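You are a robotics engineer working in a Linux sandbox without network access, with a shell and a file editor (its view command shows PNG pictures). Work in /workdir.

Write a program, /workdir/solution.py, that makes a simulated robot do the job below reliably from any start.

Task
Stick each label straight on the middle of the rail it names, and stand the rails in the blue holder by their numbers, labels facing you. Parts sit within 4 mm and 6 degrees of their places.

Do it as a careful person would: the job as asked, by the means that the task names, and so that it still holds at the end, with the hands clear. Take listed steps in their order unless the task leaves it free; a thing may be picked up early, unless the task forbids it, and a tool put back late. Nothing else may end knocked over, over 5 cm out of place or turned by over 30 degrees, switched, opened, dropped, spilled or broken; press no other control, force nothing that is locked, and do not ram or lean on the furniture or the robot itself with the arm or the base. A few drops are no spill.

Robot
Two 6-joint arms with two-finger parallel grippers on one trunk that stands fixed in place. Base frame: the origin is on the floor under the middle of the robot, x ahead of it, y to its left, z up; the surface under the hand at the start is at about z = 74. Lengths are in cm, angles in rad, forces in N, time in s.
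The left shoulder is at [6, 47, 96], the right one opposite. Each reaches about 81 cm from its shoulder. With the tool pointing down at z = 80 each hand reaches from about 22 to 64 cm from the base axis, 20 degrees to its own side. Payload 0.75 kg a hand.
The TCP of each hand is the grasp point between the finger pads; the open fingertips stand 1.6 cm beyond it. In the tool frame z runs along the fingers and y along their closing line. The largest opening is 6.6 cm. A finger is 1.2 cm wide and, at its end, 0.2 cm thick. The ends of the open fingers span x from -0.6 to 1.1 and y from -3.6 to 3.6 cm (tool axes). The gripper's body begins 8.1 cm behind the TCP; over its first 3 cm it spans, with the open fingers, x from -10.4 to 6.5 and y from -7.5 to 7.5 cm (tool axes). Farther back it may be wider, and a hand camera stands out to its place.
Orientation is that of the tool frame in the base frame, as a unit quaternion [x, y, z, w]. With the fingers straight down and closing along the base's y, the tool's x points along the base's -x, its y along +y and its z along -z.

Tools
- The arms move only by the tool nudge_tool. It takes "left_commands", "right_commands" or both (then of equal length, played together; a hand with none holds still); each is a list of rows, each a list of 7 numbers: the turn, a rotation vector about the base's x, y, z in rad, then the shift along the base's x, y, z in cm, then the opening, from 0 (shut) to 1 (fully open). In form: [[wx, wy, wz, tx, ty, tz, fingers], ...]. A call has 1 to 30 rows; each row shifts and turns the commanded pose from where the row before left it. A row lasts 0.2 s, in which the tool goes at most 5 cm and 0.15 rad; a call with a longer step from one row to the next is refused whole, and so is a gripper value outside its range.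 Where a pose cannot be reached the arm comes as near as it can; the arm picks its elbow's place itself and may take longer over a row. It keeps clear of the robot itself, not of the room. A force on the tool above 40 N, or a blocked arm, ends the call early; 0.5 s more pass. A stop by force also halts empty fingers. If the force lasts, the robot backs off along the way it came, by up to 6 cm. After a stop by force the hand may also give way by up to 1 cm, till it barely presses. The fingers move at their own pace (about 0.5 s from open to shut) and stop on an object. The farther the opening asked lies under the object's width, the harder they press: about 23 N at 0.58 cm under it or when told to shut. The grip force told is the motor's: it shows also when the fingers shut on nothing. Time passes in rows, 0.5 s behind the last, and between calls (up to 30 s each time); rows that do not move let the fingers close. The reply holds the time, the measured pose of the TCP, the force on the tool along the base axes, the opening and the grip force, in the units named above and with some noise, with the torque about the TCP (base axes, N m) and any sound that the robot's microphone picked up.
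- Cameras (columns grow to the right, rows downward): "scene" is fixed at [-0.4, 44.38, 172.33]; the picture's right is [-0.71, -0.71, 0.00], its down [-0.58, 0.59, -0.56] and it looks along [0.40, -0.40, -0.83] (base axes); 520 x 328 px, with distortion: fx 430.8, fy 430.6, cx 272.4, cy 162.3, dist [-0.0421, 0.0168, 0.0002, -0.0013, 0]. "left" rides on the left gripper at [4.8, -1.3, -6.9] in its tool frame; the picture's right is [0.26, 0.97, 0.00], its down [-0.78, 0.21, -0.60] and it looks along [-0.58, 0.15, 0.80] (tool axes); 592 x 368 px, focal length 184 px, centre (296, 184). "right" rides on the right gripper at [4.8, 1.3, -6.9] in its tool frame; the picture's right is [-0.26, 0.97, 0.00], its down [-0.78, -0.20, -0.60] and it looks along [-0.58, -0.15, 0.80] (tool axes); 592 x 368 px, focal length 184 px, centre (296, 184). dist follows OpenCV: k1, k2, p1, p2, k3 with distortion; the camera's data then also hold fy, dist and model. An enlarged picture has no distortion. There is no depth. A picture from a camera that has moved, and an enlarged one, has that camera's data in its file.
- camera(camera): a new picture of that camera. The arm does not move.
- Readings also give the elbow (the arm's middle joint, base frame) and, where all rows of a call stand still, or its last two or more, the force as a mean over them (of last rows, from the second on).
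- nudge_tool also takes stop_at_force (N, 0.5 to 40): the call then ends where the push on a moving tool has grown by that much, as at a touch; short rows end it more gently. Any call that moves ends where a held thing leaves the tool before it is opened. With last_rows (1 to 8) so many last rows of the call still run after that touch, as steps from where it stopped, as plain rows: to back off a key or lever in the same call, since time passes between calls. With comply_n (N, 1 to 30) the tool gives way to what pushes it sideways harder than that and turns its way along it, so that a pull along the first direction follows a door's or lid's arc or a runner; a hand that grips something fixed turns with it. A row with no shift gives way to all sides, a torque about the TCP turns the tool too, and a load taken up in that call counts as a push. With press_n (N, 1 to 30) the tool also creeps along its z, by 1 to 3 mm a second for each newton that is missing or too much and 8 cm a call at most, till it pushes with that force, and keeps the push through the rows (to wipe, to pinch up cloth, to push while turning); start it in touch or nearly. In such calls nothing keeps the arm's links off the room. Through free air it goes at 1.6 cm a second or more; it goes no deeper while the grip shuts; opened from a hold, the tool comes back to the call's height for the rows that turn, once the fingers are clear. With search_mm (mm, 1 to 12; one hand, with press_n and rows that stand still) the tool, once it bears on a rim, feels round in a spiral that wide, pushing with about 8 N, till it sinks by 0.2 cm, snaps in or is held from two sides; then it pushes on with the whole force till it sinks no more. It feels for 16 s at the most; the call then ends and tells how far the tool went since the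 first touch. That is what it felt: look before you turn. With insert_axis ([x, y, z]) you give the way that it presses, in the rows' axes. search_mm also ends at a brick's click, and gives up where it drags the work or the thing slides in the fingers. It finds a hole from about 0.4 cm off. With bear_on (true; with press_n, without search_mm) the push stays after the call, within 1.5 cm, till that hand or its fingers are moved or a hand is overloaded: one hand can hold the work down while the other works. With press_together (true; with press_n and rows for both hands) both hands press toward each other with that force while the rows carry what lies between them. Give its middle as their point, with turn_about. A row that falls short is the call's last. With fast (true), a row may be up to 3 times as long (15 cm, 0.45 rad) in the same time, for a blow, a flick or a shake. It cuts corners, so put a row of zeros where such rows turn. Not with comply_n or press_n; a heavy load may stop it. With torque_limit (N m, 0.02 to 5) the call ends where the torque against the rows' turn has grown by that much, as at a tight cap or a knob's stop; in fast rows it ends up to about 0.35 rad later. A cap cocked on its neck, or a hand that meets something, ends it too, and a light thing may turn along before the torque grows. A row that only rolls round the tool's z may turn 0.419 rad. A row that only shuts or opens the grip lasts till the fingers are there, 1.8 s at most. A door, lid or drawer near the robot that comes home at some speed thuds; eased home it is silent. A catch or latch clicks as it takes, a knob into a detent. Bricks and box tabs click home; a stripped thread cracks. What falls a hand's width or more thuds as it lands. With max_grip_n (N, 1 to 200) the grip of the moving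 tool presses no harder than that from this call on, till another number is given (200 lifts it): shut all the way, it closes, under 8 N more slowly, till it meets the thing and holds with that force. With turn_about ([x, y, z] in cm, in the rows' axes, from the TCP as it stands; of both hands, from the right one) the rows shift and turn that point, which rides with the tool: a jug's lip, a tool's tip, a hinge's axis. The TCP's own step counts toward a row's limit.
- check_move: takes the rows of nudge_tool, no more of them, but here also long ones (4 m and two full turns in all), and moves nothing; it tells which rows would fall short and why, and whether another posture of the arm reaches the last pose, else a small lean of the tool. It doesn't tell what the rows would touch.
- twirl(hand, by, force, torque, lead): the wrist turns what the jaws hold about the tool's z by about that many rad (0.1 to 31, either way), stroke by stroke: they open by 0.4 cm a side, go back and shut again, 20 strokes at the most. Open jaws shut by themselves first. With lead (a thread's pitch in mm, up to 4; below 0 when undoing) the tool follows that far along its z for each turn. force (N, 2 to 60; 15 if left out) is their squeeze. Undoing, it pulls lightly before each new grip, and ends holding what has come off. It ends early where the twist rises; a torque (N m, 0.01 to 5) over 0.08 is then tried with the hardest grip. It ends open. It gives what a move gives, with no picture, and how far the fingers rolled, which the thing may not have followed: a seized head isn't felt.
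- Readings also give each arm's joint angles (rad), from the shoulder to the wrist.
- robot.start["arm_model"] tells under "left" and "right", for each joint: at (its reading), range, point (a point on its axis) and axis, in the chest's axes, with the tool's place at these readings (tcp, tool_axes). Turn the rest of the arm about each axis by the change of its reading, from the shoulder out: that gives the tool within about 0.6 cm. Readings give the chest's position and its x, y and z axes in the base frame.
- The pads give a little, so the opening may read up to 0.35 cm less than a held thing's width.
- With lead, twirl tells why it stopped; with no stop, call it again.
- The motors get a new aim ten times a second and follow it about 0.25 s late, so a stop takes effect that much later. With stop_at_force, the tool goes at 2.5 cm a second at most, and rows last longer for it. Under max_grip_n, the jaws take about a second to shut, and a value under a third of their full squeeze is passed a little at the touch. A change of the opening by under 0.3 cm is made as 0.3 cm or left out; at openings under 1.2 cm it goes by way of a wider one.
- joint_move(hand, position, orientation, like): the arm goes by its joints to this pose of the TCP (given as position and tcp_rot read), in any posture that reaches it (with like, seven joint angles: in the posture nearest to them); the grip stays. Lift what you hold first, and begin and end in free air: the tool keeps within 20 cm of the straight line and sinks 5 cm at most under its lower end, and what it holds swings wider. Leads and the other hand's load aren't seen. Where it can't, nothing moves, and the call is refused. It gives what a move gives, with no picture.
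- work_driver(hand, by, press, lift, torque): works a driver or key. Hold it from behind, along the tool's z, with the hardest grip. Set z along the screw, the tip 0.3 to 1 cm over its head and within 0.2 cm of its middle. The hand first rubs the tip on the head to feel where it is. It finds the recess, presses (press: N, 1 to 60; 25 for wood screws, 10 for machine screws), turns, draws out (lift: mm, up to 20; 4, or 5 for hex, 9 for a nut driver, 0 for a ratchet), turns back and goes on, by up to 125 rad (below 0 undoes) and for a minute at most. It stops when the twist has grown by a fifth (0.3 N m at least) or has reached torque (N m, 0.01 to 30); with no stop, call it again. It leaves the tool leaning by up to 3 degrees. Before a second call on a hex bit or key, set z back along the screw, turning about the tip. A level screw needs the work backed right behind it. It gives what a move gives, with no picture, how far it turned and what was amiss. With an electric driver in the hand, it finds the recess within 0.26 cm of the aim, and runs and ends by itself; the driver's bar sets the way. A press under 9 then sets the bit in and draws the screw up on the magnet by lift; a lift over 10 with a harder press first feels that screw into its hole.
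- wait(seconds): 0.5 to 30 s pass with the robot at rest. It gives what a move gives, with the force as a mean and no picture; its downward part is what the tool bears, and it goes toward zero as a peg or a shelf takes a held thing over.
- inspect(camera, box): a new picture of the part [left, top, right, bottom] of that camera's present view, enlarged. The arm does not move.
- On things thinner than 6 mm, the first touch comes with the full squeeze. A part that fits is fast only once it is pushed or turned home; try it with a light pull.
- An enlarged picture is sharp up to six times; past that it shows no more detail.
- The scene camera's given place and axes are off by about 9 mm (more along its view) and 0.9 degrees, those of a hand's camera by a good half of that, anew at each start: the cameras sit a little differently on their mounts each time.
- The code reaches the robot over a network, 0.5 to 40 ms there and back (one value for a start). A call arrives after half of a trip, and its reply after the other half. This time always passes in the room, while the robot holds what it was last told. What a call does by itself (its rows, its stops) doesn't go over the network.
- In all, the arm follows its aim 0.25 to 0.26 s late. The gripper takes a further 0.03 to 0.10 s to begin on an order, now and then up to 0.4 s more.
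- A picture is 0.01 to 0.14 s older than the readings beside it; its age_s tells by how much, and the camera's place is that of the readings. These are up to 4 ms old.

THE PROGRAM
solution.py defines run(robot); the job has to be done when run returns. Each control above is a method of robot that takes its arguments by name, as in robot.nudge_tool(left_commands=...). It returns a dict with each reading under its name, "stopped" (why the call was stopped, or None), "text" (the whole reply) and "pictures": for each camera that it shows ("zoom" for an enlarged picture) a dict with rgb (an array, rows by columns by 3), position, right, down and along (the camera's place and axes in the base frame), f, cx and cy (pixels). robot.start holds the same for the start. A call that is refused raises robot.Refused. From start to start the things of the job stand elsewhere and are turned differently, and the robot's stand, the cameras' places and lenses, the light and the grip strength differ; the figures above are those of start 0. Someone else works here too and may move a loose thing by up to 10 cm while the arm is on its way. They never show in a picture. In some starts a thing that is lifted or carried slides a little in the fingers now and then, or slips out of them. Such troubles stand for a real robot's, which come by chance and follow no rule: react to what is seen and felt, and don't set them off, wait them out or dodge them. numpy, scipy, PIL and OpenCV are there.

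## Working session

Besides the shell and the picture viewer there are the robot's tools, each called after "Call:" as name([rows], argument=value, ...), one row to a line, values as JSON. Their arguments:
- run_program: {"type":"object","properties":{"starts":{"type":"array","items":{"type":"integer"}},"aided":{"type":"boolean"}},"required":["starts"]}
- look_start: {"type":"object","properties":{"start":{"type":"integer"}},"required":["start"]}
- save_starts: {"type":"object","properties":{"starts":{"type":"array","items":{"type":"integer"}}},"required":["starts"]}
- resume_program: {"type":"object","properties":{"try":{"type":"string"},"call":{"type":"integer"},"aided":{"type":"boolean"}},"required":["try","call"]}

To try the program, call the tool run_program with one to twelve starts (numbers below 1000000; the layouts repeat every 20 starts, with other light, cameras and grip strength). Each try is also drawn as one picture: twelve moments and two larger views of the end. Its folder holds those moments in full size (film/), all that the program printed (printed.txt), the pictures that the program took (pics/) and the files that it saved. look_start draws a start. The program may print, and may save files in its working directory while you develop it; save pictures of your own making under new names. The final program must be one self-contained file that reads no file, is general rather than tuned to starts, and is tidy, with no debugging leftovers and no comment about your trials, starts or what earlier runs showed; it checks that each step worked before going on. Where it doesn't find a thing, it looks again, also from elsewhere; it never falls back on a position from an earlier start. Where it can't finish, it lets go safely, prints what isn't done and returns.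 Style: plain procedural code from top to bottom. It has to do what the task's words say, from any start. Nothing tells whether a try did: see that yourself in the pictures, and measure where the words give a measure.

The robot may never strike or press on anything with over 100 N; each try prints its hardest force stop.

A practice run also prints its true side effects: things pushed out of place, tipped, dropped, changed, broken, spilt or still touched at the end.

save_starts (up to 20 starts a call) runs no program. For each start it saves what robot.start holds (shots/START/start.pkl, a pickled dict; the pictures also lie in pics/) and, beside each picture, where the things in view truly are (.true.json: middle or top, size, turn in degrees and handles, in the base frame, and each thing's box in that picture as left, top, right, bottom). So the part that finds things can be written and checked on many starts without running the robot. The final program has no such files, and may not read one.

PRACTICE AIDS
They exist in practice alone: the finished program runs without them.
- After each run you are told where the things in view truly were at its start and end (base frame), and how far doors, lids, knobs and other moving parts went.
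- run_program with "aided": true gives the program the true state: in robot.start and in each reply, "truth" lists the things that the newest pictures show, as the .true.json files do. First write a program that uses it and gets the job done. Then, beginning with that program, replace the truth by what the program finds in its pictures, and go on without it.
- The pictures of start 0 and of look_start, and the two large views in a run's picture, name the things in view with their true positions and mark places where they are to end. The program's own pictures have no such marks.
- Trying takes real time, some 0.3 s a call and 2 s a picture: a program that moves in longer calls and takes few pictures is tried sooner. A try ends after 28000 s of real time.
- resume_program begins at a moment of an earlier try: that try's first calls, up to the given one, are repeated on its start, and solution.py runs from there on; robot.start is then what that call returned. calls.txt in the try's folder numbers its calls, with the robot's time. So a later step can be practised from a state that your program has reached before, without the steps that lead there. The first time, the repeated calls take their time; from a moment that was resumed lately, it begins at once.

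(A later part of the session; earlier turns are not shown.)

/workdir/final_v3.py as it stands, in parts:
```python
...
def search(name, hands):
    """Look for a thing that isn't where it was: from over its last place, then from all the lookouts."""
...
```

Call:
run_program(starts=[452,453,454,455,456,457,458,459,460,461,469,472])

```text
start 452: the program ran to its end; ended at 1072 s after 866 calls; force stops 0; side effects: none; picture: runs/206_start452/film.png
truly, at the start (base frame, cm): walnut rail middle [32.8, 8.7, 74.9], turned -90.0 degrees; walnut rail label middle [45.3, -49.6, 81.6], turned -104.0 degrees; white rail middle [33.0, 30.7, 74.9], turned -104.0 degrees; white rail label middle [48.3, -38.0, 81.6], turned -104.0 degrees; oak rail middle [40.4, 16.7, 74.9], turned -93.0 degrees; oak rail label middle [43.8, -55.4, 81.6], turned -104.0 degrees; grey rail middle [26.6, -9.1, 74.9], turned 176.0 degrees; grey rail label middle [46.8, -43.8, 81.6], turned -104.0 degrees
truly, at the end (base frame, cm): walnut rail middle [47.0, -2.3, 86.8], turned -90.0 degrees; walnut rail label middle [46.1, -2.3, 86.9], turned -90.0 degrees; white rail middle [47.0, -9.4, 85.3], turned -90.0 degrees; white rail label middle [46.1, -9.6, 85.5], turned -90.0 degrees; oak rail middle [47.0, -16.5, 83.8], turned -90.0 degrees; oak rail label middle [46.1, -16.5, 83.8], turned -90.0 degrees; grey rail middle [46.9, -23.9, 82.3], turned 90.0 degrees; grey rail label middle [46.0, -24.1, 82.5], turned -90.0 degrees; part label dispenser middle [49.9, -47.7, 77.7], turned -104.0 degrees

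start 453: the program ran to its end; ended at 1056 s after 882 calls; force stops 0; side effects: none; picture: runs/206_start453/film.png
truly, at the start (base frame, cm): walnut rail middle [45.9, 2.1, 74.9], turned -90.0 degrees; walnut rail label middle [49.5, -55.0, 81.6], turned -70.0 degrees; white rail middle [57.2, 26.5, 74.9], turned -118.0 degrees; white rail label middle [45.3, -43.7, 81.6], turned -70.0 degrees; oak rail middle [34.2, 14.2, 74.9], turned 77.0 degrees; oak rail label middle [51.5, -60.6, 81.6], turned -70.0 degrees; grey rail middle [39.1, -6.4, 74.9], turned -85.0 degrees; grey rail label middle [47.4, -49.4, 81.6], turned -70.0 degrees
truly, at the end (base frame, cm): walnut rail middle [51.9, -7.2, 86.8], turned -90.0 degrees; walnut rail label middle [51.0, -7.2, 86.9], turned -90.0 degrees; white rail middle [51.9, -14.4, 85.3], turned 90.0 degrees; white rail label middle [51.0, -14.5, 85.5], turned -90.0 degrees; oak rail middle [51.9, -21.7, 83.8], turned 90.0 degrees; oak rail label middle [51.0, -21.7, 83.8], turned -90.0 degrees; grey rail middle [52.0, -28.8, 82.3], turned -90.0 degrees; grey rail label middle [51.0, -29.0, 82.4], turned -90.0 degrees; part label dispenser middle [52.2, -50.8, 77.7], turned -70.0 degrees

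start 454: the program ran to its end; ended at 1038 s after 852 calls; force stops 0; side effects: none; picture: runs/206_start454/film.png
truly, at the start (base frame, cm): walnut rail middle [44.1, 8.3, 74.9], turned -80.0 degrees; walnut rail label middle [39.3, -44.9, 81.6], turned -71.0 degrees; white rail middle [42.2, 33.6, 74.9], turned -24.0 degrees; white rail label middle [35.5, -33.6, 81.6], turned -71.0 degrees; oak rail middle [43.0, 17.5, 74.9], turned -90.0 degrees; oak rail label middle [41.3, -50.6, 81.6], turned -71.0 degrees; grey rail middle [39.6, -8.6, 74.9], turned -134.0 degrees; grey rail label middle [37.4, -39.2, 81.6], turned -71.0 degrees; part label dispenser middle [42.3, -40.8, 77.7], turned -71.0 degrees; labelling leaflet middle [74.5, -14.5, 87.3], turned -108.0 degrees
truly, at the end (base frame, cm): walnut rail middle [51.9, -2.1, 86.8], turned -90.0 degrees; walnut rail label middle [51.0, -2.1, 86.9], turned -90.0 degrees; white rail middle [52.0, -9.4, 85.3], turned -90.0 degrees; white rail label middle [51.1, -9.4, 85.4], turned -90.0 degrees; oak rail middle [51.9, -16.5, 83.8], turned -90.0 degrees; oak rail label middle [51.0, -16.5, 84.0], turned -90.0 degrees; grey rail middle [52.0, -23.7, 82.3], turned 90.0 degrees; grey rail label middle [51.0, -23.7, 82.4], turned -90.0 degrees; part label dispenser middle [42.3, -40.8, 77.7], turned -71.0 degrees

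start 455: the program ran to its end; ended at 1005 s after 839 calls; force stops 0; side effects: none; picture: runs/206_start455/film.png
truly, at the start (base frame, cm): walnut rail middle [38.2, 10.9, 74.9], turned -69.0 degrees; walnut rail label middle [53.5, -46.1, 81.6], turned -85.0 degrees; white rail middle [52.8, 35.5, 74.9], turned -64.0 degrees; white rail label middle [52.4, -34.1, 81.6], turned -85.0 degrees; oak rail middle [46.0, 22.5, 74.9], turned -88.0 degrees; oak rail label middle [54.0, -52.0, 81.6], turned -85.0 degrees; grey rail middle [35.9, -14.4, 74.9], turned 74.0 degrees; grey rail label middle [52.9, -40.1, 81.6], turned -85.0 degrees; labelling leaflet middle [73.0, 2.5, 87.3], turned -94.0 degrees
truly, at the end (base frame, cm): walnut rail middle [52.1, 2.7, 86.8], turned -90.0 degrees; walnut rail label middle [51.2, 2.7, 86.8], turned -90.0 degrees; white rail middle [51.9, -4.5, 85.3], turned -90.0 degrees; white rail label middle [51.0, -4.6, 85.3], turned -90.0 degrees; oak rail middle [52.0, -11.7, 83.8], turned 89.0 degrees; oak rail label middle [51.0, -11.5, 83.6], turned -91.0 degrees; grey rail middle [52.0, -18.9, 82.3], turned -90.0 degrees; grey rail label middle [51.0, -18.9, 82.5], turned -90.0 degrees; part label dispenser middle [57.2, -42.7, 77.7], turned -84.0 degrees

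start 456: the program ran to its end; ended at 1057 s after 900 calls; force stops 0; side effects: none; picture: runs/206_start456/film.png
truly, at the start (base frame, cm): walnut rail middle [58.4, 13.7, 74.9], turned -86.0 degrees; walnut rail label middle [34.3, -45.8, 81.6], turned -82.0 degrees; white rail middle [37.7, 34.9, 74.9], turned -89.0 degrees; white rail label middle [32.6, -34.0, 81.6], turned -82.0 degrees; oak rail middle [33.9, 13.0, 74.9], turned -98.0 degrees; oak rail label middle [35.2, -51.8, 81.6], turned -82.0 degrees; grey rail middle [34.7, -19.8, 74.9], turned -96.0 degrees; grey rail label middle [33.5, -39.9, 81.6], turned -82.0 degrees; labelling leaflet middle [67.3, -20.5, 87.3], turned -73.0 degrees; part label dispenser middle [38.0, -42.3, 77.7], turned -82.0 degrees
truly, at the end (base frame, cm): walnut rail middle [47.1, 2.9, 86.8], turned 90.0 degrees; walnut rail label middle [46.1, 2.9, 86.9], turned -90.0 degrees; white rail middle [47.1, -4.5, 85.3], turned -90.0 degrees; white rail label middle [46.2, -4.4, 85.3], turned -90.0 degrees; oak rail middle [47.0, -11.5, 83.8], turned -90.0 degrees; oak rail label middle [46.1, -11.7, 83.8], turned -90.0 degrees; grey rail middle [47.0, -18.9, 82.3], turned -90.0 degrees; grey rail label middle [46.1, -18.9, 82.4], turned -90.0 degrees; part label dispenser middle [37.9, -42.3, 77.7], turned -82.0 degrees

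start 457: the program ran to its end; ended at 1186 s after 946 calls; force stops 0; side effects: none; picture: runs/206_start457/film.png
truly, at the start (base frame, cm): walnut rail middle [44.0, -0.3, 74.9], turned -93.0 degrees; walnut rail label middle [43.3, -61.5, 81.6], turned -107.0 degrees; white rail middle [48.3, 25.1, 74.9], turned 67.0 degrees; white rail label middle [46.9, -50.1, 81.6], turned -107.0 degrees; oak rail middle [37.7, 7.9, 74.9], turned -87.0 degrees; oak rail label middle [41.6, -67.3, 81.6], turned -107.0 degrees; grey rail middle [34.4, -21.7, 74.9], turned 1.0 degrees; grey rail label middle [45.1, -55.8, 81.6], turned -107.0 degrees; labelling leaflet middle [68.9, -11.1, 87.3], turned -88.0 degrees
truly, at the end (base frame, cm): walnut rail middle [47.0, -12.3, 86.8], turned -90.0 degrees; walnut rail label middle [46.0, -12.4, 86.9], turned -90.0 degrees; white rail middle [47.0, -19.5, 85.3], turned -90.0 degrees; white rail label middle [46.1, -19.5, 85.5], turned -90.0 degrees; oak rail middle [46.9, -26.7, 83.8], turned -90.0 degrees; oak rail label middle [46.0, -26.7, 83.9], turned -90.0 degrees; grey rail middle [47.1, -33.7, 82.3], turned 90.0 degrees; grey rail label middle [46.1, -33.9, 82.4], turned -90.0 degrees; part label dispenser middle [48.1, -59.9, 77.7], turned -107.0 degrees

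start 458: the program ran to its end; ended at 1129 s after 933 calls; force stops 0; side effects: none; picture: runs/206_start458/film.png
truly, at the start (base frame, cm): walnut rail middle [36.2, -4.8, 74.9], turned 113.0 degrees; walnut rail label middle [43.7, -56.1, 81.6], turned -97.0 degrees; white rail middle [47.0, 19.1, 74.9], turned -73.0 degrees; white rail label middle [45.2, -44.2, 81.6], turned -97.0 degrees; oak rail middle [37.7, 7.7, 74.9], turned -89.0 degrees; oak rail label middle [43.0, -62.0, 81.6], turned -97.0 degrees; grey rail middle [31.3, -24.4, 74.9], turned 103.0 degrees; grey rail label middle [44.5, -50.1, 81.6], turned -97.0 degrees
truly, at the end (base frame, cm): walnut rail middle [47.0, -12.3, 86.8], turned 90.0 degrees; walnut rail label middle [46.1, -12.5, 87.0], turned -90.0 degrees; white rail middle [47.0, -19.5, 85.3], turned 90.0 degrees; white rail label middle [46.0, -19.5, 85.3], turned -90.0 degrees; oak rail middle [47.0, -26.7, 83.8], turned -90.0 degrees; oak rail label middle [46.0, -26.8, 83.9], turned -90.0 degrees; grey rail middle [47.0, -33.8, 82.3], turned 90.0 degrees; grey rail label middle [46.1, -33.8, 82.4], turned -90.0 degrees; part label dispenser middle [48.1, -53.6, 77.7], turned -97.0 degrees

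start 459: the program ran to its end; ended at 967 s after 829 calls; force stops 1, the hardest at 42 N; side effects: none; picture: runs/206_start459/film.png
truly, at the start (base frame, cm): walnut rail middle [42.5, -0.7, 74.9], turned -94.0 degrees; walnut rail label middle [37.7, -57.9, 81.6], turned -65.0 degrees; white rail middle [45.5, 21.4, 74.9], turned 103.0 degrees; white rail label middle [32.6, -47.0, 81.6], turned -65.0 degrees; oak rail middle [38.1, 10.3, 74.9], turned -79.0 degrees; oak rail label middle [40.2, -63.3, 81.6], turned -65.0 degrees; grey rail middle [34.2, -15.6, 74.9], turned -130.0 degrees; grey rail label middle [35.1, -52.5, 81.6], turned -65.0 degrees; part label dispenser middle [40.2, -53.4, 77.7], turned -65.0 degrees; labelling leaflet middle [75.5, -26.2, 87.3], turned -82.0 degrees
truly, at the end (base frame, cm): walnut rail middle [51.9, -12.3, 86.8], turned -90.0 degrees; walnut rail label middle [51.0, -12.3, 86.9], turned -90.0 degrees; white rail middle [52.0, -19.5, 85.3], turned -90.0 degrees; white rail label middle [51.1, -19.6, 85.4], turned -90.0 degrees; oak rail middle [51.9, -26.7, 83.8], turned -90.0 degrees; oak rail label middle [51.0, -26.8, 83.8], turned -90.0 degrees; grey rail middle [52.0, -33.8, 82.3], turned 90.0 degrees; grey rail label middle [51.1, -33.7, 82.3], turned -90.0 degrees; part label dispenser middle [40.1, -53.4, 77.7], turned -65.0 degrees

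start 460: the program ran to its end; ended at 1053 s after 845 calls; force stops 0; side effects: none; picture: runs/206_start460/film.png
truly, at the start (base frame, cm): walnut rail middle [40.4, 14.3, 74.9], turned -93.0 degrees; walnut rail label middle [30.7, -40.0, 81.6], turned -115.0 degrees; white rail middle [49.1, 38.4, 74.9], turned -83.0 degrees; white rail label middle [35.8, -29.1, 81.6], turned -115.0 degrees; oak rail middle [37.3, 25.0, 74.9], turned -81.0 degrees; oak rail label middle [28.2, -45.4, 81.6], turned -115.0 degrees; grey rail middle [33.8, -11.0, 74.9], turned -5.0 degrees; grey rail label middle [33.3, -34.6, 81.6], turned -115.0 degrees; labelling leaflet middle [67.5, -6.6, 87.3], turned -85.0 degrees; part label dispenser middle [35.8, -39.0, 77.7], turned -115.0 degrees
truly, at the end (base frame, cm): walnut rail middle [41.9, 2.8, 86.8], turned -90.0 degrees; walnut rail label middle [41.0, 3.0, 86.9], turned -90.0 degrees; white rail middle [28.5, -11.8, 74.9], turned 0.0 degrees; white rail label middle [36.6, -31.8, 81.5], turned -113.0 degrees; oak rail middle [41.9, -11.7, 83.8], turned -90.0 degrees; oak rail label middle [41.0, -11.9, 83.8], turned -90.0 degrees; grey rail middle [42.0, -18.8, 82.3], turned -90.0 degrees; grey rail label middle [41.1, -18.7, 82.3], turned -90.0 degrees; part label dispenser middle [35.7, -39.0, 77.7], turned -115.0 degrees
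Not done: the white rail has no label.
Not done: the white rail is not in the holder.

start 461: the program ran to its end; ended at 1300 s after 1117 calls; force stops 0; side effects: none; picture: runs/206_start461/film.png
truly, at the start (base frame, cm): walnut rail middle [38.5, -2.7, 74.9], turned -75.0 degrees; walnut rail label middle [25.1, -53.8, 81.6], turned -116.0 degrees; white rail middle [42.3, 23.5, 74.9], turned 79.0 degrees; white rail label middle [30.2, -43.0, 81.6], turned -116.0 degrees; oak rail middle [32.8, 8.7, 74.9], turned -95.0 degrees; oak rail label middle [22.5, -59.2, 81.6], turned -116.0 degrees; grey rail middle [26.2, -26.7, 74.9], turned -3.0 degrees; grey rail label middle [27.6, -48.4, 81.6], turned -116.0 degrees; labelling leaflet middle [67.6, -30.3, 87.3], turned -98.0 degrees; part label dispenser middle [30.1, -52.9, 77.7], turned -116.0 degrees
truly, at the end (base frame, cm): walnut rail middle [41.9, -12.3, 86.8], turned -90.0 degrees; walnut rail label middle [41.0, -12.4, 86.8], turned -90.0 degrees; white rail middle [41.9, -19.4, 85.3], turned 90.0 degrees; white rail label middle [41.0, -19.4, 85.4], turned -90.0 degrees; oak rail middle [41.9, -26.6, 83.8], turned -90.0 degrees; oak rail label middle [41.0, -26.6, 83.8], turned -90.0 degrees; grey rail middle [42.0, -33.9, 82.3], turned -90.0 degrees; grey rail label middle [41.1, -33.8, 82.4], turned -90.0 degrees; part label dispenser middle [33.5, -54.7, 77.7], turned -121.0 degrees

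start 469: the program ran to its end; ended at 1084 s after 898 calls; force stops 0; side effects: none; picture: runs/206_start469/film.png
truly, at the start (base frame, cm): walnut rail middle [35.6, -5.7, 74.9], turned -87.0 degrees; walnut rail label middle [26.9, -59.0, 81.6], turned -107.0 degrees; white rail middle [47.4, 16.5, 74.9], turned 110.0 degrees; white rail label middle [30.4, -47.5, 81.6], turned -107.0 degrees; oak rail middle [31.7, 4.2, 74.9], turned -79.0 degrees; oak rail label middle [25.1, -64.7, 81.6], turned -107.0 degrees; grey rail middle [27.6, -31.6, 74.9], turned -37.0 degrees; grey rail label middle [28.6, -53.3, 81.6], turned -107.0 degrees; labelling leaflet middle [69.0, -22.5, 87.3], turned -94.0 degrees; part label dispenser middle [31.7, -57.3, 77.7], turned -107.0 degrees
truly, at the end (base frame, cm): walnut rail middle [42.0, -17.3, 86.8], turned -90.0 degrees; walnut rail label middle [41.1, -17.3, 86.7], turned -90.0 degrees; white rail middle [42.0, -24.4, 85.3], turned 90.0 degrees; white rail label middle [41.1, -24.5, 85.3], turned -90.0 degrees; oak rail middle [42.0, -31.7, 83.8], turned -90.0 degrees; oak rail label middle [41.1, -31.6, 83.8], turned -90.0 degrees; grey rail middle [41.9, -38.9, 82.3], turned -90.0 degrees; grey rail label middle [41.0, -38.8, 82.3], turned -90.0 degrees; part label dispenser middle [31.6, -57.3, 77.7], turned -107.0 degrees

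start 472: the program ran to its end; ended at 978 s after 755 calls; force stops 0; side effects: none; picture: runs/206_start472/film.png
truly, at the start (base frame, cm): walnut rail middle [32.8, 8.7, 74.9], turned -90.0 degrees; walnut rail label middle [45.3, -49.6, 81.6], turned -104.0 degrees; white rail middle [32.9, 30.7, 74.9], turned -104.0 degrees; white rail label middle [48.3, -38.0, 81.6], turned -104.0 degrees; oak rail middle [40.4, 16.8, 74.9], turned -93.0 degrees; oak rail label middle [43.8, -55.4, 81.6], turned -104.0 degrees; grey rail middle [26.6, -9.0, 74.9], turned 176.0 degrees; grey rail label middle [46.8, -43.8, 81.6], turned -104.0 degrees; labelling leaflet middle [70.6, -9.1, 87.3], turned -107.0 degrees
truly, at the end (base frame, cm): walnut rail middle [47.0, -2.3, 86.8], turned -90.0 degrees; walnut rail label middle [46.1, -2.2, 86.7], turned -90.0 degrees; white rail middle [30.3, -12.3, 74.9], turned 0.0 degrees; white rail label middle [50.8, -38.5, 81.5], turned -105.0 degrees; oak rail middle [47.0, -16.7, 83.8], turned -90.0 degrees; oak rail label middle [46.1, -16.7, 83.9], turned -90.0 degrees; grey rail middle [47.0, -23.9, 82.3], turned 90.0 degrees; grey rail label middle [46.1, -23.7, 82.4], turned -90.0 degrees; part label dispenser middle [49.9, -47.7, 77.7], turned -104.0 degrees
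Not done: the white rail has no label.
Not done: the white rail is not in the holder.
```

```bash
cd /workdir; python3 an71.py 'runs/206_*'; cat an71.py; sed -n 1,135p src/h_labels.py | grep -v "DEV$"; grep -n -i "stop" runs/206_start459/calls.txt | head
```

```text
206_start452 4 89:60@-43 315:70@-55 538:65@-37 780:69@-49
206_start453 4 125:55@-49 354:56@-60 560:55@-43 766:55@-55
206_start454 4 88:71@-40 315:54@-51 543:72@-35 766:54@-45
206_start455 4 88:64@-40 316:59@-53 520:65@-34 748:64@-46
206_start456 4 121:74@-40 355:55@-53 590:70@-34 775:74@-46
206_start457 5 121:71@-55 149:66@-55 374:66@-66 605:65@-49 844:71@-60
206_start458 4 121:69@-49 344:66@-61 604:68@-43 829:70@-55
206_start459 4 88:54@-54 298:54@-64 513:54@-48 717:54@-59
206_start460 4 89:52@-33 310:75@-44 573:57@-28 688:75@-39
206_start461 4 118:80@-48 566:75@-59 808:71@-44 1011:75@-54
206_start469 4 117:76@-52 328:55@-63 594:66@-47 794:71@-58
206_start472 4 86:60@-43 323:69@-55 528:65@-37 627:69@-49
import glob,json,numpy as np,sys
# tool pose from the right camera's data; list pictures taken with the fingertips over the dispenser's height
C=np.array([[-0.26,0.97,0],[-0.78,-0.20,-0.60],[-0.58,-0.15,0.80]]).T
for d in sorted(glob.glob(sys.argv[1])):
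    seq=[]
    for f in sorted(glob.glob(d+'/pics/*_right.json'),key=lambda f:int(f.split('/')[-1].split('_')[0])):
        j=json.load(open(f)); R=np.array([j['right'],j['down'],j['along']]).T@C.T; p=np.array(j['position'])-R@[4.8,1.3,-6.9]+R@[.36,0,1.5]
        seq.append((int(f.split('/')[-1].split('_')[0]),p,np.degrees(np.arcsin(-R[2,2]/np.linalg.norm(R[:,2]))),abs(R[2,0])))
    out=[]
    for a,b,c in zip(seq,seq[1:],seq[2:]):
        if b[1][1]<-25 and b[3]<.15 and abs(a[2]-b[2])<4 and abs(c[2]-b[2])<4 and 78<b[1][2]<85 and 3.5<a[1][2]-b[1][2]<6.5 and 7<c[1][2]-b[1][2]<11: out.append(f"{b[0]}:{b[2]:.0f}@{b[1][1]:.0f}")
    print(d[5:],len(out),*out)


# ---------------------------------------------------------------- handling the labels

TOLERANCE = (0.4, 0.4, rad(6))      # of a label's place: across, along and in its turn
SLIDING_TILT = rad(7)               # a label that lies flatter than this has begun to stick
HOVERING_TILT = rad(11)
CREEP = 0.12                        # by which pinning draws a laid label back
MOST_PUSHED = 3.6                   # the dispenser is never moved farther than this
TILT_PER_CM = rad(20)               # how its tilt follows the height of the fingertips


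def lead_label(T, rows, within=None, step=3.0):
    """Go through rows of a move with a label, which lies or is to lie at T."""
    for row in rows:
        for _ in range(3):
            if slide("right", at_label(T, *row), within=within, step=step, opening=row[0]):
                break
            if "left the tool" not in S["reading"]["stopped"]:      # what became of the label is seen later
                raise Trouble("the fingers met something at the label")


def label_frame(off):
    """The frame of a label whose upper end is off its goal by x, y and a turn."""
    return shift(off[0], off[1] + 3) @ about_z(off[2]) @ shift(y=-3)


def errors(T):
    return np.array([T[0, 3], T[1, 3], yaw_of(T[:2, 0])])


def left_on_liner(view, name):
    """Where a label lies on the dispenser, on which it may have slid forward; None if it isn't there."""
    for ahead in (0, 2.5, 5):
        slot = S["on liner"][name] @ shift(y=ahead)
        off = match_print(view, name, place("dispenser") @ slot)
        if off is not None:
            return slot @ label_frame(off)
    return None


def push_dispenser(slot):
    """Move a dispenser that stands too near the arm's foot back a little, pushing low on its front where
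    a label is gone; False if that can't be done."""
    planned, way = place("dispenser"), min(2.0, MOST_PUSHED - S["pushed"])
    free = [x for x in (label_slot(k)[0, 3] for k in range(4))
            if all(abs(T[0, 3] - x) > 2 for T in S["on liner"].values())]
    if not free or way < 0.5:
        return False
    x = min(free, key=lambda x: abs(x - slot[0, 3]))
    side = np.sign(slot[0, 3] - x)
    tools = [shift(x + 2.5 * side, -1.8) @ pointing(rad(90 - aside * side), rad(52), rad(roll * side)) @ shift(*-TIP)
             for aside, roll in ((65, -90), (65, 0), (55, 0))]
    ways = [[shift(z=3) @ G, shift(z=-2.8) @ G, shift(0, 0.9 + way, -2.8) @ G] for G in tools]
    ways = [poses for poses in ways if passable("right", planned @ poses[:2], room(["dispenser"]), 0, 0)]
    if not ways:
        return False
    S["pushed"] += 0.5
    set_grip("right", FULL_GAP)
    travel("right", planned @ ways[0][0], 0.3)
    over, before, pushed = min(ways, key=lambda poses: shortfall("right", planned @ poses))
    travel("right", planned @ over, 0.15)
    check_place("right", "dispenser", planned)
    set_grip("right", 0)
    T = place("dispenser")
    if creep("right", T @ before):
        creep("right", T @ pushed, slack=1.6)
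    creep("right", T @ over, 0.7)
    set_grip("right", FULL_GAP)
    set_place("dispenser", T @ shift(y=0.7 * way), (0.7, 0.7, 0.08))
    if not sight(look("right"), "dispenser"):
        search("dispenser", ["right"])
    S["pushed"] += max(norm(difference(T, place("dispenser"))[:2]) - 0.5, 0)
    return True


def go_to_label(name):
    """Bring the open fingers over the rail's label; returns the moves that take it."""
    arrived = False
    while True:
        (pitch, short), slot = plan_pick(name), S["on liner"][name]
        T = place("dispenser") @ slot
        cramped = (short > 0.3 or pitch > 75) and norm(T[:2, 3] - SHOULDER["right"][:2]) < 28
        if cramped and (arrived or pitch is None) and push_dispenser(slot):
            arrived = False
            continue
        if pitch is None or (arrived and short > 0.8):
            raise DeadEnd(f"can't get at the {name} label")
        way_in, peeling = picking(pitch, 0.1 * min(S["missed"].get(name, 0), 3), name in S["missed"])
        set_grip("right", way_in[0][0])
        travel("right", at_label(T, *way_in[0]))
        if arrived:
            return way_in, peeling
        arrived = True                                  # the robot's check of a move holds only from near by


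def pick_label(name):
    """Get a fingertip under the label's free end, pinch it and peel it off the dispenser."""
    slot = S["on liner"].get(name)
    if slot is None or slot[1, 3] > OVERHANG - 0.05:
        raise DeadEnd(f"the {name} label doesn't stand out from the dispenser")
    take_turn("right")
    way_in, peeling = go_to_label(name)
    check_place("right", "dispenser", place("dispenser"))
    try:
        lead_label(place("dispenser") @ slot, way_in[1:2], 0.15)
    except Trouble:
        S["held back"].add((name, way_in[0][1]))
        raise
    check_place("right", "dispenser", place("dispenser"))
    T = place("dispenser") @ slot
    lead_label(T, in_steps(way_in[1:3]))
    lead_label(T, way_in[3:], step=0.4)
    set_grip("right", 0)
    if not slide("right", *[at_label(T, *row) for row in peeling], within=None):
        lead_label(T, peeling[1:])
    view = look("right")
    sight(view, "dispenser")
    left = left_on_liner(view, name)
    if left is not None:
        untouched = left[1, 3] - slot[1, 3] < 0.25
        S["on liner"][name], S["missed"][name] = left, untouched * (S["missed"].get(name, 0) + 1)
        raise Trouble(f"the {name} label stayed on the dispenser")
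    del S["on liner"][name]
    S["label in hand"], S["way off liner"] = name, [at_label(T, *row) for row in peeling]
```

```bash
cd /workdir && python3 - <<'E'
import cv2,glob,numpy as np
def num(f): return int(f.split('/')[-1].split('_')[0])
rows=[]
for run,k in (('206_start460',573),('206_start472',528),('206_start452',538),('206_start457',121),('204_start443',87)):
    fs=sorted(glob.glob(f'runs/{run}/pics/*_right.png'),key=num); i=[num(f) for f in fs].index(k); ims=[]
    for f in fs[i-1:i+2]:
        im=cv2.imread(f); cv2.putText(im,f"{run} {num(f)}",(5,16),0,0.5,(0,255,255),2); ims.append(im[:300])
    rows.append(np.hstack(ims))
cv2.imwrite('o.png',np.vstack(rows))
E
sed -n 495,530p runs/206_start472/calls.txt | tr '\n' ';'; echo; sed -n 505,540p runs/206_start452/calls.txt | tr '\n' ';'; echo; sed -n 538,572p runs/206_start460/calls.txt | tr '\n' ';'; awk 'NF>4' runs/206_start459/calls.txt | head
```

```text
495 641.7 s nudge_tool;496 642.9 s nudge_tool;497 643.9 s nudge_tool;498 645.4 s nudge_tool;499 645.5 s camera;500 647.0 s nudge_tool;501 648.2 s nudge_tool;502 653.6 s nudge_tool;503 654.6 s nudge_tool;504 655.3 s nudge_tool;505 667.6 s nudge_tool;506 668.4 s nudge_tool;507 674.5 s nudge_tool;508 675.3 s nudge_tool;509 676.0 s nudge_tool;510 676.8 s nudge_tool;511 676.8 s camera;512 677.7 s nudge_tool;513 678.4 s nudge_tool;514 679.2 s nudge_tool;515 679.9 s nudge_tool;516 680.6 s nudge_tool;517 680.7 s camera;518 681.5 s nudge_tool;519 682.3 s nudge_tool;520 683.0 s nudge_tool;521 683.8 s nudge_tool;522 684.5 s nudge_tool;523 685.5 s nudge_tool;524 686.2 s nudge_tool;525 687.0 s nudge_tool;526 688.4 s nudge_tool;527 689.6 s nudge_tool;528 689.6 s camera;529 694.4 s nudge_tool;530 695.2 s nudge_tool;
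505 654.9 s nudge_tool;506 656.5 s nudge_tool;507 656.5 s camera;508 657.9 s nudge_tool;509 663.8 s nudge_tool;510 664.6 s nudge_tool;511 664.6 s camera;512 666.1 s nudge_tool;513 666.8 s nudge_tool;514 667.5 s nudge_tool;515 667.6 s camera;516 668.5 s nudge_tool;517 669.2 s nudge_tool;518 670.0 s nudge_tool;519 670.7 s nudge_tool;520 671.4 s nudge_tool;521 671.4 s camera;522 672.6 s nudge_tool;523 673.4 s nudge_tool;524 673.4 s camera;525 674.5 s nudge_tool;526 675.2 s nudge_tool;527 675.2 s camera;528 676.3 s nudge_tool;529 676.3 s camera;530 677.3 s nudge_tool;531 678.0 s nudge_tool;532 678.0 s camera;533 678.4 s camera;534 679.3 s nudge_tool;535 680.0 s nudge_tool;536 680.8 s nudge_tool;537 680.8 s camera;538 682.1 s nudge_tool;539 687.5 s nudge_tool;540 688.2 s nudge_tool;
538 669.9 s nudge_tool;539 671.4 s nudge_tool;540 671.4 s camera;541 672.9 s nudge_tool;542 679.4 s nudge_tool;543 681.6 s nudge_tool;544 681.7 s camera;545 683.5 s nudge_tool;546 684.3 s nudge_tool;547 685.1 s nudge_tool;548 685.1 s camera;549 686.0 s nudge_tool;550 686.7 s nudge_tool;551 687.4 s nudge_tool;552 688.1 s nudge_tool;553 688.1 s camera;554 689.2 s nudge_tool;555 689.2 s camera;556 690.3 s nudge_tool;557 690.3 s camera;558 691.3 s nudge_tool;559 691.3 s camera;560 692.4 s nudge_tool;561 692.4 s camera;562 693.5 s nudge_tool;563 693.5 s camera;564 694.6 s nudge_tool;565 694.6 s camera;566 695.6 s nudge_tool;567 695.6 s camera;568 696.9 s nudge_tool;569 698.0 s nudge_tool;570 709.1 s nudge_tool;571 709.8 s nudge_tool;572 716.4 s nudge_tool;
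```

View /workdir/o.png

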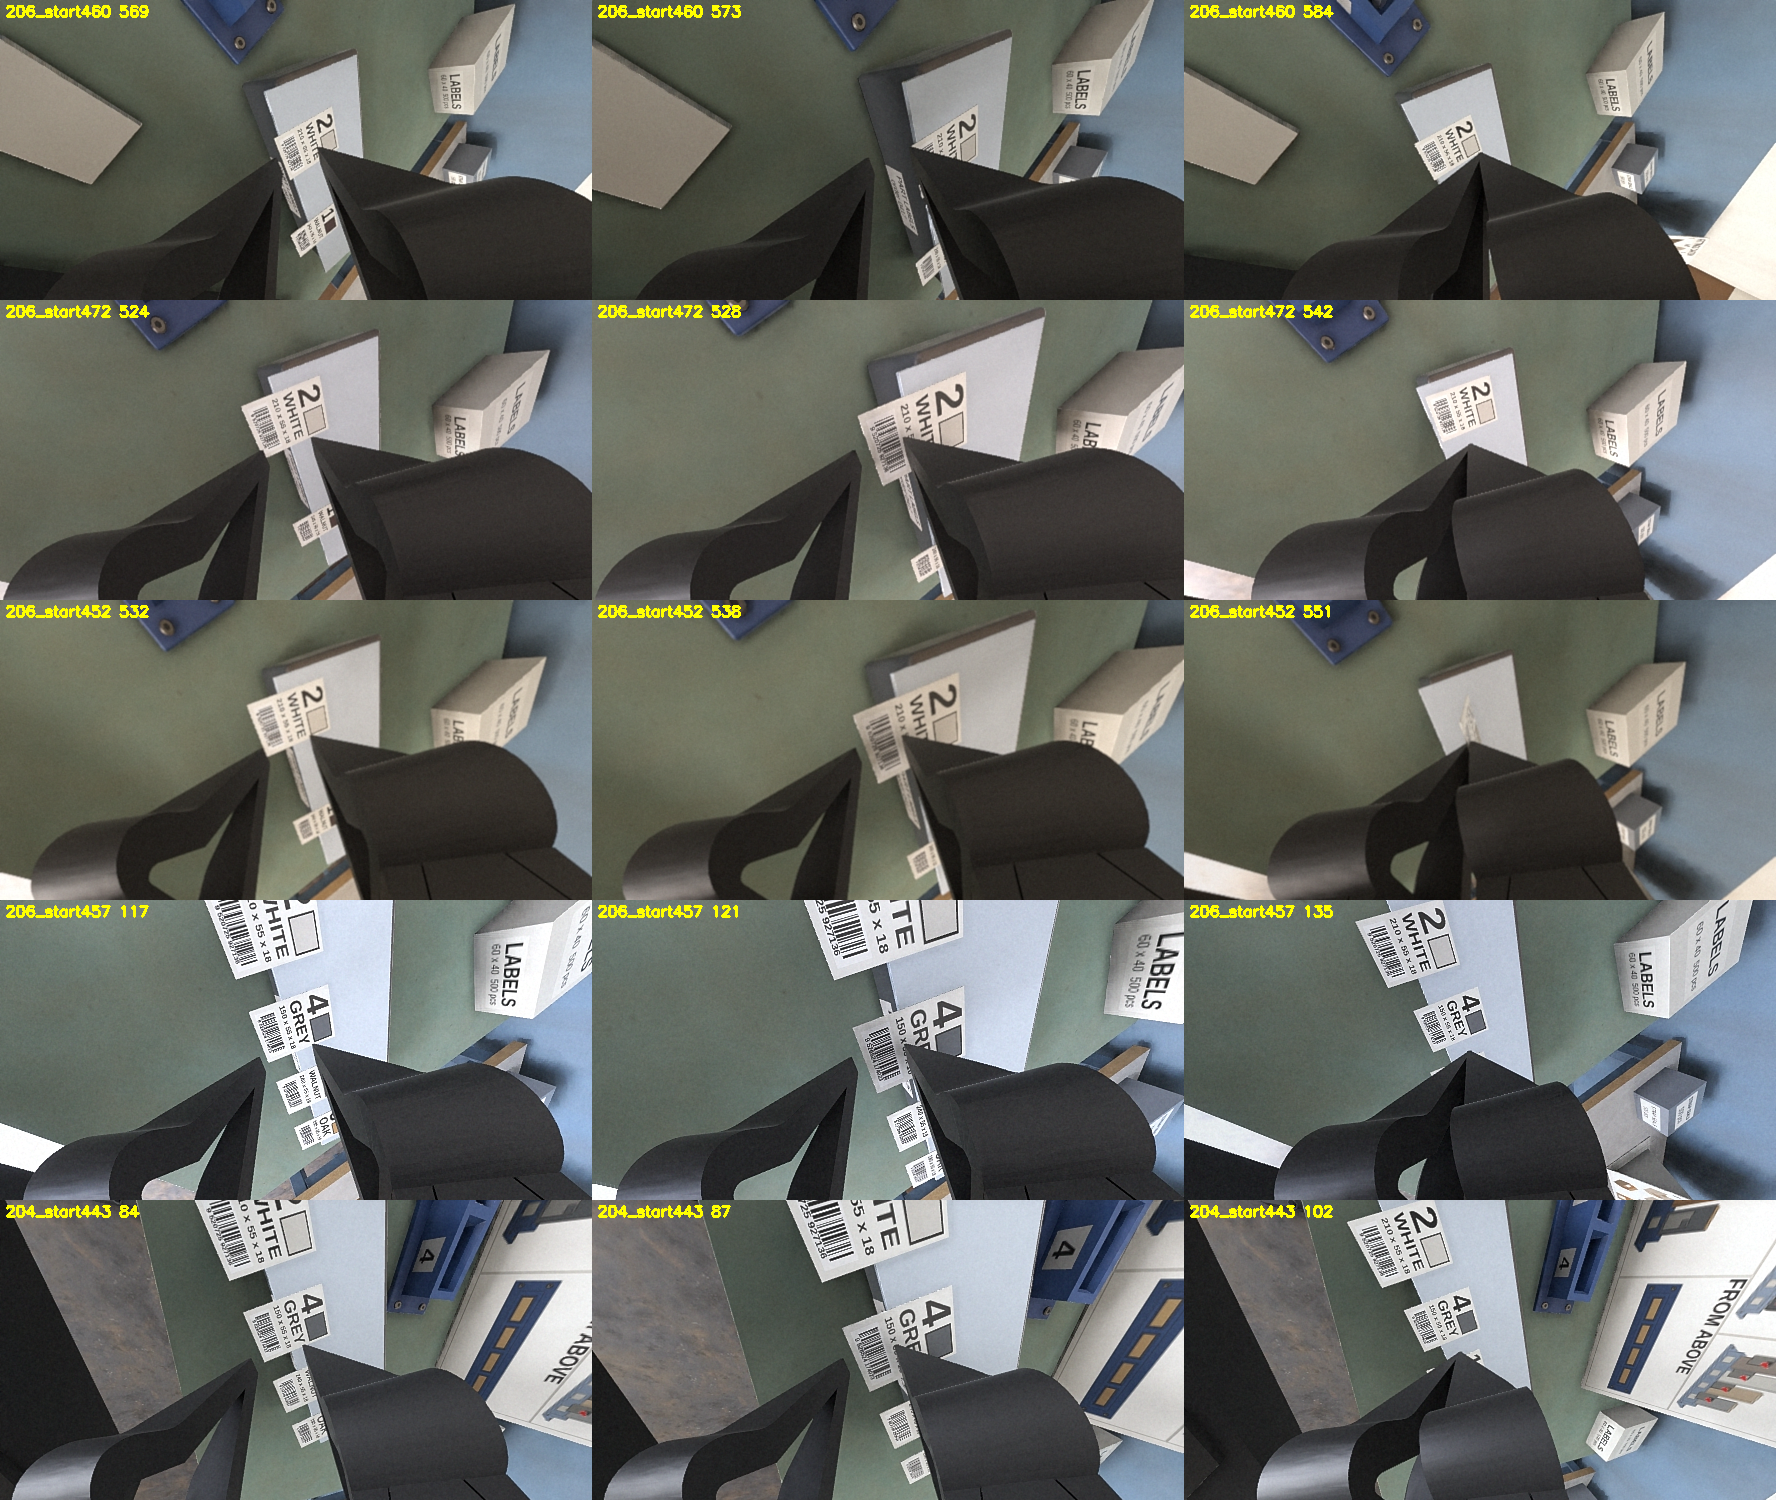

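```bash
cd /workdir && cat > solution.py <<'E'
import numpy as np,cv2
def run(robot):
    a=np.radians(-104+90); f=np.array([np.cos(a),np.sin(a),0])
    def tell(tag,r):
        t=[t for t in r.get('truth',[]) if t['name']=='white rail label']
        if t: t=t[0]; print(tag,round((np.array(t['centre'])-[48.3,-38.0,81.6])@f,2),t['tilt'],t['foot_top_z'],r['right_finger_gap'],r['stopped'])
    r=robot.inspect(camera='right',box=[196,60,396,184]); tell('pinch',r)
    for k in range(7):
        robot.nudge_tool(right_commands=[[0,0,0,0,0,1.0,0]]); r=robot.inspect(camera='right',box=[196,60,396,184]); tell(k,r)
E
for f in $(ls -t runs/1[6-9]*/log.txt | head -400); do grep -B9 "stayed on the dispenser" $f | grep "pick \|trace\|match" | sed "s|^|$(echo $f | cut -d/ -f2) |" | sed 's/\[[0-9]*s #[0-9]*\]//' | cut -c1-230; done | head -90
```

```text
189_start340  pick oak 75
189_start340  trace -8,-80|0,-1,0 34,-4|3,0,0 55,48|3,0,0 70,76|3,0,0 94,45|3,0,0 87,56|3,0,0 90,61|3,0,0 86,73|3,0,0 78,53|3,0,0 86,57|3,0,0 126,74|3,0,0
189_start340  match oak [-0.01  0.38] [-0.3  0. ] 0.98
189_start330  pick oak 75
189_start330  trace 7,-84|0,0,0 33,-2|0,8,0 41,42|1,10,0 78,76|3,15,0 70,51|2,13,0 118,74|13,0,0 106,64|13,0,0 94,67|13,0,0 69,53|13,0,0 74,58|13,0,0 110,71|13,0,0
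189_start330  match oak [0.06 1.26] [-0.3  0. ] 0.98
189_start330  pick oak 70
189_start330  trace -6,-104|0,0,0 17,-32|0,1,0 62,23|1,11,4 76,38|1,15,17 81,41|9,0,0 77,45|9,0,0 99,52|9,0,0 87,61|9,0,0 70,34|9,0,0 99,40|9,0,0
189_start330  match oak [0.15 0.84] [0.5 0. ] 0.99
189_start309  pick grey 75
189_start309  trace 5,-79|0,0,0 40,-5|1,9,0 61,41|2,11,0 73,79|3,14,0 50,36|2,11,0 101,68|10,0,0 97,62|10,0,0 101,70|10,0,0 96,70|10,0,0 106,72|10,0,0 137,80|10,0,0
189_start309  match grey [0.02 0.93] [-0.2  0. ] 0.97
188_start310  pick oak 75
188_start310  trace -4,-66|0,0,0 29,7|1,8,0 62,61|2,12,0 102,93|4,16,0 124,108|6,18,3 118,92|5,17,1 110,97|11,1,1 114,94|11,3,3 132,100|11,3,3 97,92|11,3,3 139,103|11,3,3
188_start310  match oak [0.03 1.14] [0.6 0. ] 0.98
188_start310  pick oak 70
188_start310  trace -15,-97|0,3,5 40,1|1,8,26 74,56|5,12,11 97,93|8,0,0 109,87|8,0,0 115,113|8,0,0 107,89|8,0,0 97,75|8,0,0 114,103|8,0,0 152,121|8,0,0
188_start310  match oak [0.01 0.83] [-0.  0.] 0.99
188_start304  pick walnut 75
188_start304  trace -2,-78|0,0,0 31,2|1,6,0 68,69|2,13,0 92,91|4,16,0 100,86|4,16,0 133,111|6,18,0 111,84|4,17,0 118,103|12,0,1 120,97|12,0,1 129,110|12,0,1 164,117|12,0,1
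188_start304  match walnut [0.05 1.14] [-0.4  0. ] 1.0
188_start311  pick white 75
188_start311  trace 3,-73|0,0,0 42,4|1,9,0 75,68|3,14,0 88,86|4,16,0 133,101|6,18,0 140,109|16,0,0 115,90|16,0,0 108,91|16,0,0 132,99|16,0,0 106,86|16,0,0 142,96|16,0,0
188_start311  match white [-0.2   1.53] [2.5 0. ] 0.97
188_start311  pick white 70
188_start311  trace 1,-88|0,0,0 43,12|1,8,26 59,54|6,7,7 93,85|7,0,0 126,96|7,0,0 108,77|7,0,0 116,98|7,0,0 106,90|7,0,0 101,76|7,0,0 137,89|7,0,0
188_start311  match white [ 0. -0.] [0.1 0. ] 0.97
188_start311  pick white 65
188_start311  trace 28,-98|0,0,0 44,17|0,0,0 79,58|0,0,0 105,100|0,0,0 107,77|0,0,0 125,86|0,0,0 103,80|0,0,0 102,72|0,0,0 139,91|0,0,0
188_start311  match white [ 0. -0.] [0.2 0. ] 0.97
188_start320  pick oak 75
188_start320  trace 2,-80|0,0,0 21,-6|1,6,0 59,55|2,12,0 98,90|4,16,0 126,97|6,18,0 121,93|6,17,0 111,93|15,0,0 109,90|15,0,0 108,94|15,0,0 105,93|15,0,0 149,106|15,0,0
188_start320  match oak [0.03 1.52] [-1.4  0. ] 0.98
179_start300  pick white 55
179_start300  trace 18,-85|0,0,0 52,-33|0,3,0 73,1|0,8,0 86,25|8,0,0 78,9|8,0,0 68,15|8,0,0 102,38|8,0,0
179_start300  match white [-0.03  0.02] [0.5 0. ] 0.98
179_start300  pick white 50
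179_start300  trace 34,-56|0,0,0 81,-11|0,0,0 87,12|0,0,0 91,17|0,0,0 77,14|0,0,0 85,25|0,0,0 111,47|0,0,0
179_start300  match white [-0.01  0.02] [0.1 0. ] 0.98
179_start281  pick oak 75
179_start281  trace 13,-80|0,0,0 21,-33|0,3,0 95,56|4,16,2 104,78|4,21,26 98,64|4,20,24 103,78|8,16,15 52,53|10,2,2 76,56|10,2,2 49,37|10,2,2 80,44|10,2,2
179_start281  match oak [-0.17  1.02] [0.6 0. ] 0.98
179_start281  pick walnut 75
179_start281  trace 7,-69|0,0,0 38,-10|1,8,0 85,70|3,15,0 113,81|4,17,0 92,54|3,15,0 83,64|3,15,0 66,30|2,13,0 95,59|26,0,0 86,52|26,0,0 121,65|26,0,0
179_start281  match walnut [-0.26 -1.27] [-7.7  0. ] 0.49
179_start281  match walnut [-0.05  0.05] [-0.8  0. ] 0.99
179_start299  pick walnut 55
179_start299  trace 29,-61|0,0,0 60,-10|0,6,0 77,6|3,7,8 86,13|10,2,1 70,8|10,1,1 68,9|10,1,1 98,24|10,1,1
179_start299  match walnut [-0.03  1.01] [0.4 0. ] 0.99
179_start296  pick white 70
179_start296  trace -3,-95|0,0,0 18,-41|0,2,0 89,49|8,0,0 98,51|8,0,0 95,49|8,0,0 81,45|8,0,0 60,29|8,0,0 84,40|8,0,0 125,55|8,0,0
179_start296  match white [-0.05  0.89] [0.6 0. ] 0.99
178_start261  pick walnut 75
178_start261  trace -16,-79|0,0,0 16,-42|0,2,0 136,67|16,0,0 150,98|16,0,0 80,66|16,0,0 93,68|16,0,0 83,71|16,0,0 62,56|16,0,0 71,46|16,0,0 109,52|16,0,0
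178_start261  match walnut [-0.04  1.5 ] [-2.8  0. ] 0.99
178_start272  pick grey 60
178_start272  trace 19,-77|0,0,0 54,-19|0,6,0 71,11|1,10,0 114,46|6,11,11 74,19|11,3,2 80,24|11,3,2 110,40|11,3,2
178_start272  match grey [0.1 1.2] [-0.9  0. ] 0.97
178_start272  pick white 65
178_start272  trace 24,-74|0,0,0 39,-24|0,5,0 62,17|1,10,0 67,33|4,8,8 101,45|8,3,2 76,28|8,3,2 80,33|8,3,2 119,52|8,3,2
178_start272  match white [0.22 0.9 ] [0.4 0. ] 0.97
177_start268  pick grey 75
177_start268  trace 5,-74|0,0,0 14,-8|0,2,0 77,77|3,14,0 98,91|3,20,24 88,93|3,19,23 82,84|2,18,22 77,89|5,14,14 63,75|12,2,2 72,74|12,2,2 108,91|12,2,2
177_start268  match grey [0.06 1.13] [-0.2  0. ] 0.97
173_start246  pick white 75
173_start246  trace -6,-80|0,0,0 33,12|1,7,0 82,83|3,14,0 79,88|3,15,0 94,93|4,16,0 69,77|3,13,0 67,84|3,13,0 59,65|19,0,0 60,74|19,0,0 105,84|19,0,0
173_start246  match white [0.08 1.92] [-0.3  0. ] 0.98
```

Call:
resume_program(try="206_start472", call=497, aided=true)

```text
start 472: the program crashed; ended at 644 s after 1 calls; force stops 0; side effects: none; picture: runs/207_start472/film.png
truly, at the start (base frame, cm): walnut rail middle [32.8, 8.7, 74.9], turned -90.0 degrees; walnut rail label middle [45.3, -49.6, 81.6], turned -104.0 degrees; white rail middle [32.9, 30.7, 74.9], turned -104.0 degrees; white rail label middle [48.3, -38.0, 81.6], turned -104.0 degrees; oak rail middle [40.4, 16.8, 74.9], turned -93.0 degrees; oak rail label middle [43.8, -55.4, 81.6], turned -104.0 degrees; grey rail middle [26.6, -9.0, 74.9], turned 176.0 degrees; grey rail label middle [46.8, -43.8, 81.6], turned -104.0 degrees; labelling leaflet middle [70.6, -9.1, 87.3], turned -107.0 degrees
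truly, at the end (base frame, cm): walnut rail middle [32.8, 8.7, 74.9], turned -90.0 degrees; walnut rail label middle [45.2, -49.6, 81.5], turned -104.0 degrees; white rail middle [32.4, -12.4, 74.9], turned 0.0 degrees; white rail label middle [50.8, -38.5, 81.5], turned -105.0 degrees; oak rail middle [47.0, -16.7, 83.8], turned -90.0 degrees; oak rail label middle [46.1, -16.7, 83.9], turned -90.0 degrees; grey rail middle [47.0, -23.9, 82.3], turned 90.0 degrees; grey rail label middle [46.1, -23.7, 82.4], turned -90.0 degrees; part label dispenser middle [49.9, -47.7, 77.7], turned -104.0 degrees; labelling leaflet middle [70.6, -9.1, 87.3], turned -107.0 degrees; label roll box middle [78.0, -59.0, 77.5], turned -85.0 degrees
Traceback (most recent call last):
  File "solution.py", line 7, in run
    r=robot.inspect(camera='right',box=[196,60,396,184]); tell('pinch',r)
                                                          ~~~~^^^^^^^^^^^
  File "solution.py", line 6, in tell
    if t: t=t[0]; print(tag,round((np.array(t['centre'])-[48.3,-38.0,81.6])@f,2),t['tilt'],t['foot_top_z'],r['right_finger_gap'],r['stopped'])
                                                                                                           ~^^^^^^^^^^^^^^^^^^^^
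KeyError: 'right_finger_gap'
```

```bash
cd /workdir && cp final_v3.py solution.py && ls -d runs/20[6-9]* | tail -4; cat > an82.py <<'E'
import glob,re,collections
# first picks in the dev runs: outcome against pitch and against whether the tip sank back while the fingers closed
tab=collections.defaultdict(lambda:[0,0]); rows=[]
for f in glob.glob('runs/1[78][0-9]_*/log.txt'):
    L=open(f).read().split('\n'); seen=set()
    for i,l in enumerate(L):
        m=re.search(r'\] pick (\w+) (\d+)',l)
        if not m or m[1] in seen: continue
        nxt=L[i+1:i+14]; tr=next((x for x in nxt if '] trace' in x),None)
        if not tr: continue
        seen.add(m[1]); miss=any('stayed on' in x for x in nxt); run=f[5:8]
        tab[run,int(m[2])][0]+=1; tab[run,int(m[2])][1]+=miss
for k in sorted(tab): print(k,tab[k],end='; ')
E
python3 an82.py; echo; for d in src_old9 src_old10 src_old11 src_old12; do ls -ld --time-style=full-iso $d | cut -c30-; diff <(sed -n '/^def picking/,/^def can_label/p' $d/f_plan.py) <(sed -n '/^def picking/,/^def can_label/p' src/f_plan.py); done
```

```text
runs/206_start461
runs/206_start469
runs/206_start472
runs/207_start472
('173', 50) [3, 0]; ('173', 55) [14, 0]; ('173', 60) [1, 0]; ('173', 65) [4, 0]; ('173', 70) [11, 0]; ('173', 75) [15, 1]; ('177', 50) [1, 0]; ('177', 55) [3, 0]; ('177', 65) [1, 0]; ('177', 70) [5, 0]; ('177', 75) [6, 1]; ('178', 50) [2, 0]; ('178', 55) [10, 0]; ('178', 60) [2, 1]; ('178', 65) [10, 1]; ('178', 70) [13, 0]; ('178', 75) [7, 1]; ('178', 80) [1, 0]; ('179', 45) [1, 0]; ('179', 50) [3, 0]; ('179', 55) [22, 2]; ('179', 65) [3, 0]; ('179', 70) [10, 1]; ('179', 75) [8, 2]; ('179', 80) [1, 0]; ('183', 80) [1, 0]; ('184', 75) [1, 0]; ('188', 50) [3, 0]; ('188', 55) [16, 0]; ('188', 65) [3, 0]; ('188', 70) [14, 0]; ('188',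 75) [11, 4]; ('188', 80) [1, 0]; ('189', 50) [3, 0]; ('189', 55) [11, 0]; ('189', 60) [2, 0]; ('189', 65) [9, 0]; ('189', 70) [14, 0]; ('189', 75) [9, 3]; 
 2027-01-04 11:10:42.612683641 +0000 src_old9
1c1
< def picking(pitch, bolder=0):
---
> def picking(pitch, bolder=0, loose=False):
4c4
<     liner.  The finger meets the end while it rises: pushed lengthwise, the label would slide."""
---
>     liner.  The finger follows the end's arc: pushed lengthwise, the label would come loose."""
6a7
>     most, hold = (min(pitch - 25, 42), 0.95) if loose else (min(pitch - 20, 48), 0.7)
8,9c9,10
<     def under(bend):
<         return FREE_END * (1 - np.cos(rad(bend))) - 3 + HOLD * c + bolder, FREE_END * np.sin(rad(bend)) - HOLD * s
---
>     def under(bend, hold):
>         return FREE_END * (1 - np.cos(rad(bend))) - 3 + hold * c + bolder, FREE_END * np.sin(rad(bend)) - hold * s
11,12c12,15
<     raised = under(max(pitch - 30, 25))
<     way_in = [(-3.5, 4.5), (-3.5, 0.5 - deep), (max(deep * c / s - 3.2, -2.92) + bolder, -deep), under(20), raised]
---
>     way_in = [(-3.5, 4.5), (-3.5, 0.5 - deep), (max(deep * c / s - 3.2, -2.92) + bolder, -deep)]
>     way_in += [under(bend, hold) for bend in np.linspace(20, most - 2, 2 + (most > 40))]
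>     closing = [(opening, pitch, *under(most - 3 / 2 ** k, HOLD))            # the arm is slow to turn back
>                for k, opening in enumerate(np.arange(wide - 0.4, 0.7, -0.4))]
14,15c17
<     return ([(wide, pitch, *point) for point in way_in] + [(g, pitch, *raised) for g in np.arange(wide - 0.4, 0.7, -0.4)],
<             [(0, pitch, *point) for point in way_out])
---
>     return [(wide, pitch, *point) for point in way_in] + closing, [(0, pitch, *point) for point in way_out]
21c23
<     for least, pitch in product((0.1, -0.7, -1.5), (55, 60, 65, 50, 70, 45, 75, 80)):
---
>     for least, pitch in product((0.1, -0.7, -1.5), (55, 60, 65, 50, 70, 75, 80)):
25c27
<             short[pitch] = shortfall("right", [shift(x=-0.3) @ G for G in way_in])
---
>             short[pitch] = shortfall("right", shift(x=-0.3) @ way_in) + 0.2 * ((name, pitch) in S["held back"])
 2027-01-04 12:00:46.949938796 +0000 src_old10
1c1
< def picking(pitch, bolder=0):
---
> def picking(pitch, bolder=0, loose=False):
6a7
>     most, hold = (min(pitch - 25, 42), 0.95) if loose else (min(pitch - 20, 48), 0.7)
12,13c13,15
<     way_in += [under(bend, 0.7) for bend in np.linspace(20, pitch - LEANING, 2 + (pitch > 60))]
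<     closing = [(opening, pitch, *under(pitch - LEANING, HOLD)) for opening in np.arange(wide - 0.4, 0.7, -0.4)]
---
>     way_in += [under(bend, hold) for bend in np.linspace(20, most - 2, 2 + (most > 40))]
>     closing = [(opening, pitch, *under(most - 3 / 2 ** k, HOLD))            # the arm is slow to turn back
>                for k, opening in enumerate(np.arange(wide - 0.4, 0.7, -0.4))]
 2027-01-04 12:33:10.697917882 +0000 src_old11
14c14
<     closing = [(opening, pitch, *under(most - 6 / 2 ** k, HOLD))            # the arm is slow to turn back
---
>     closing = [(opening, pitch, *under(most - 3 / 2 ** k, HOLD))            # the arm is slow to turn back
 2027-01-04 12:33:54.943669453 +0000 src_old12
```

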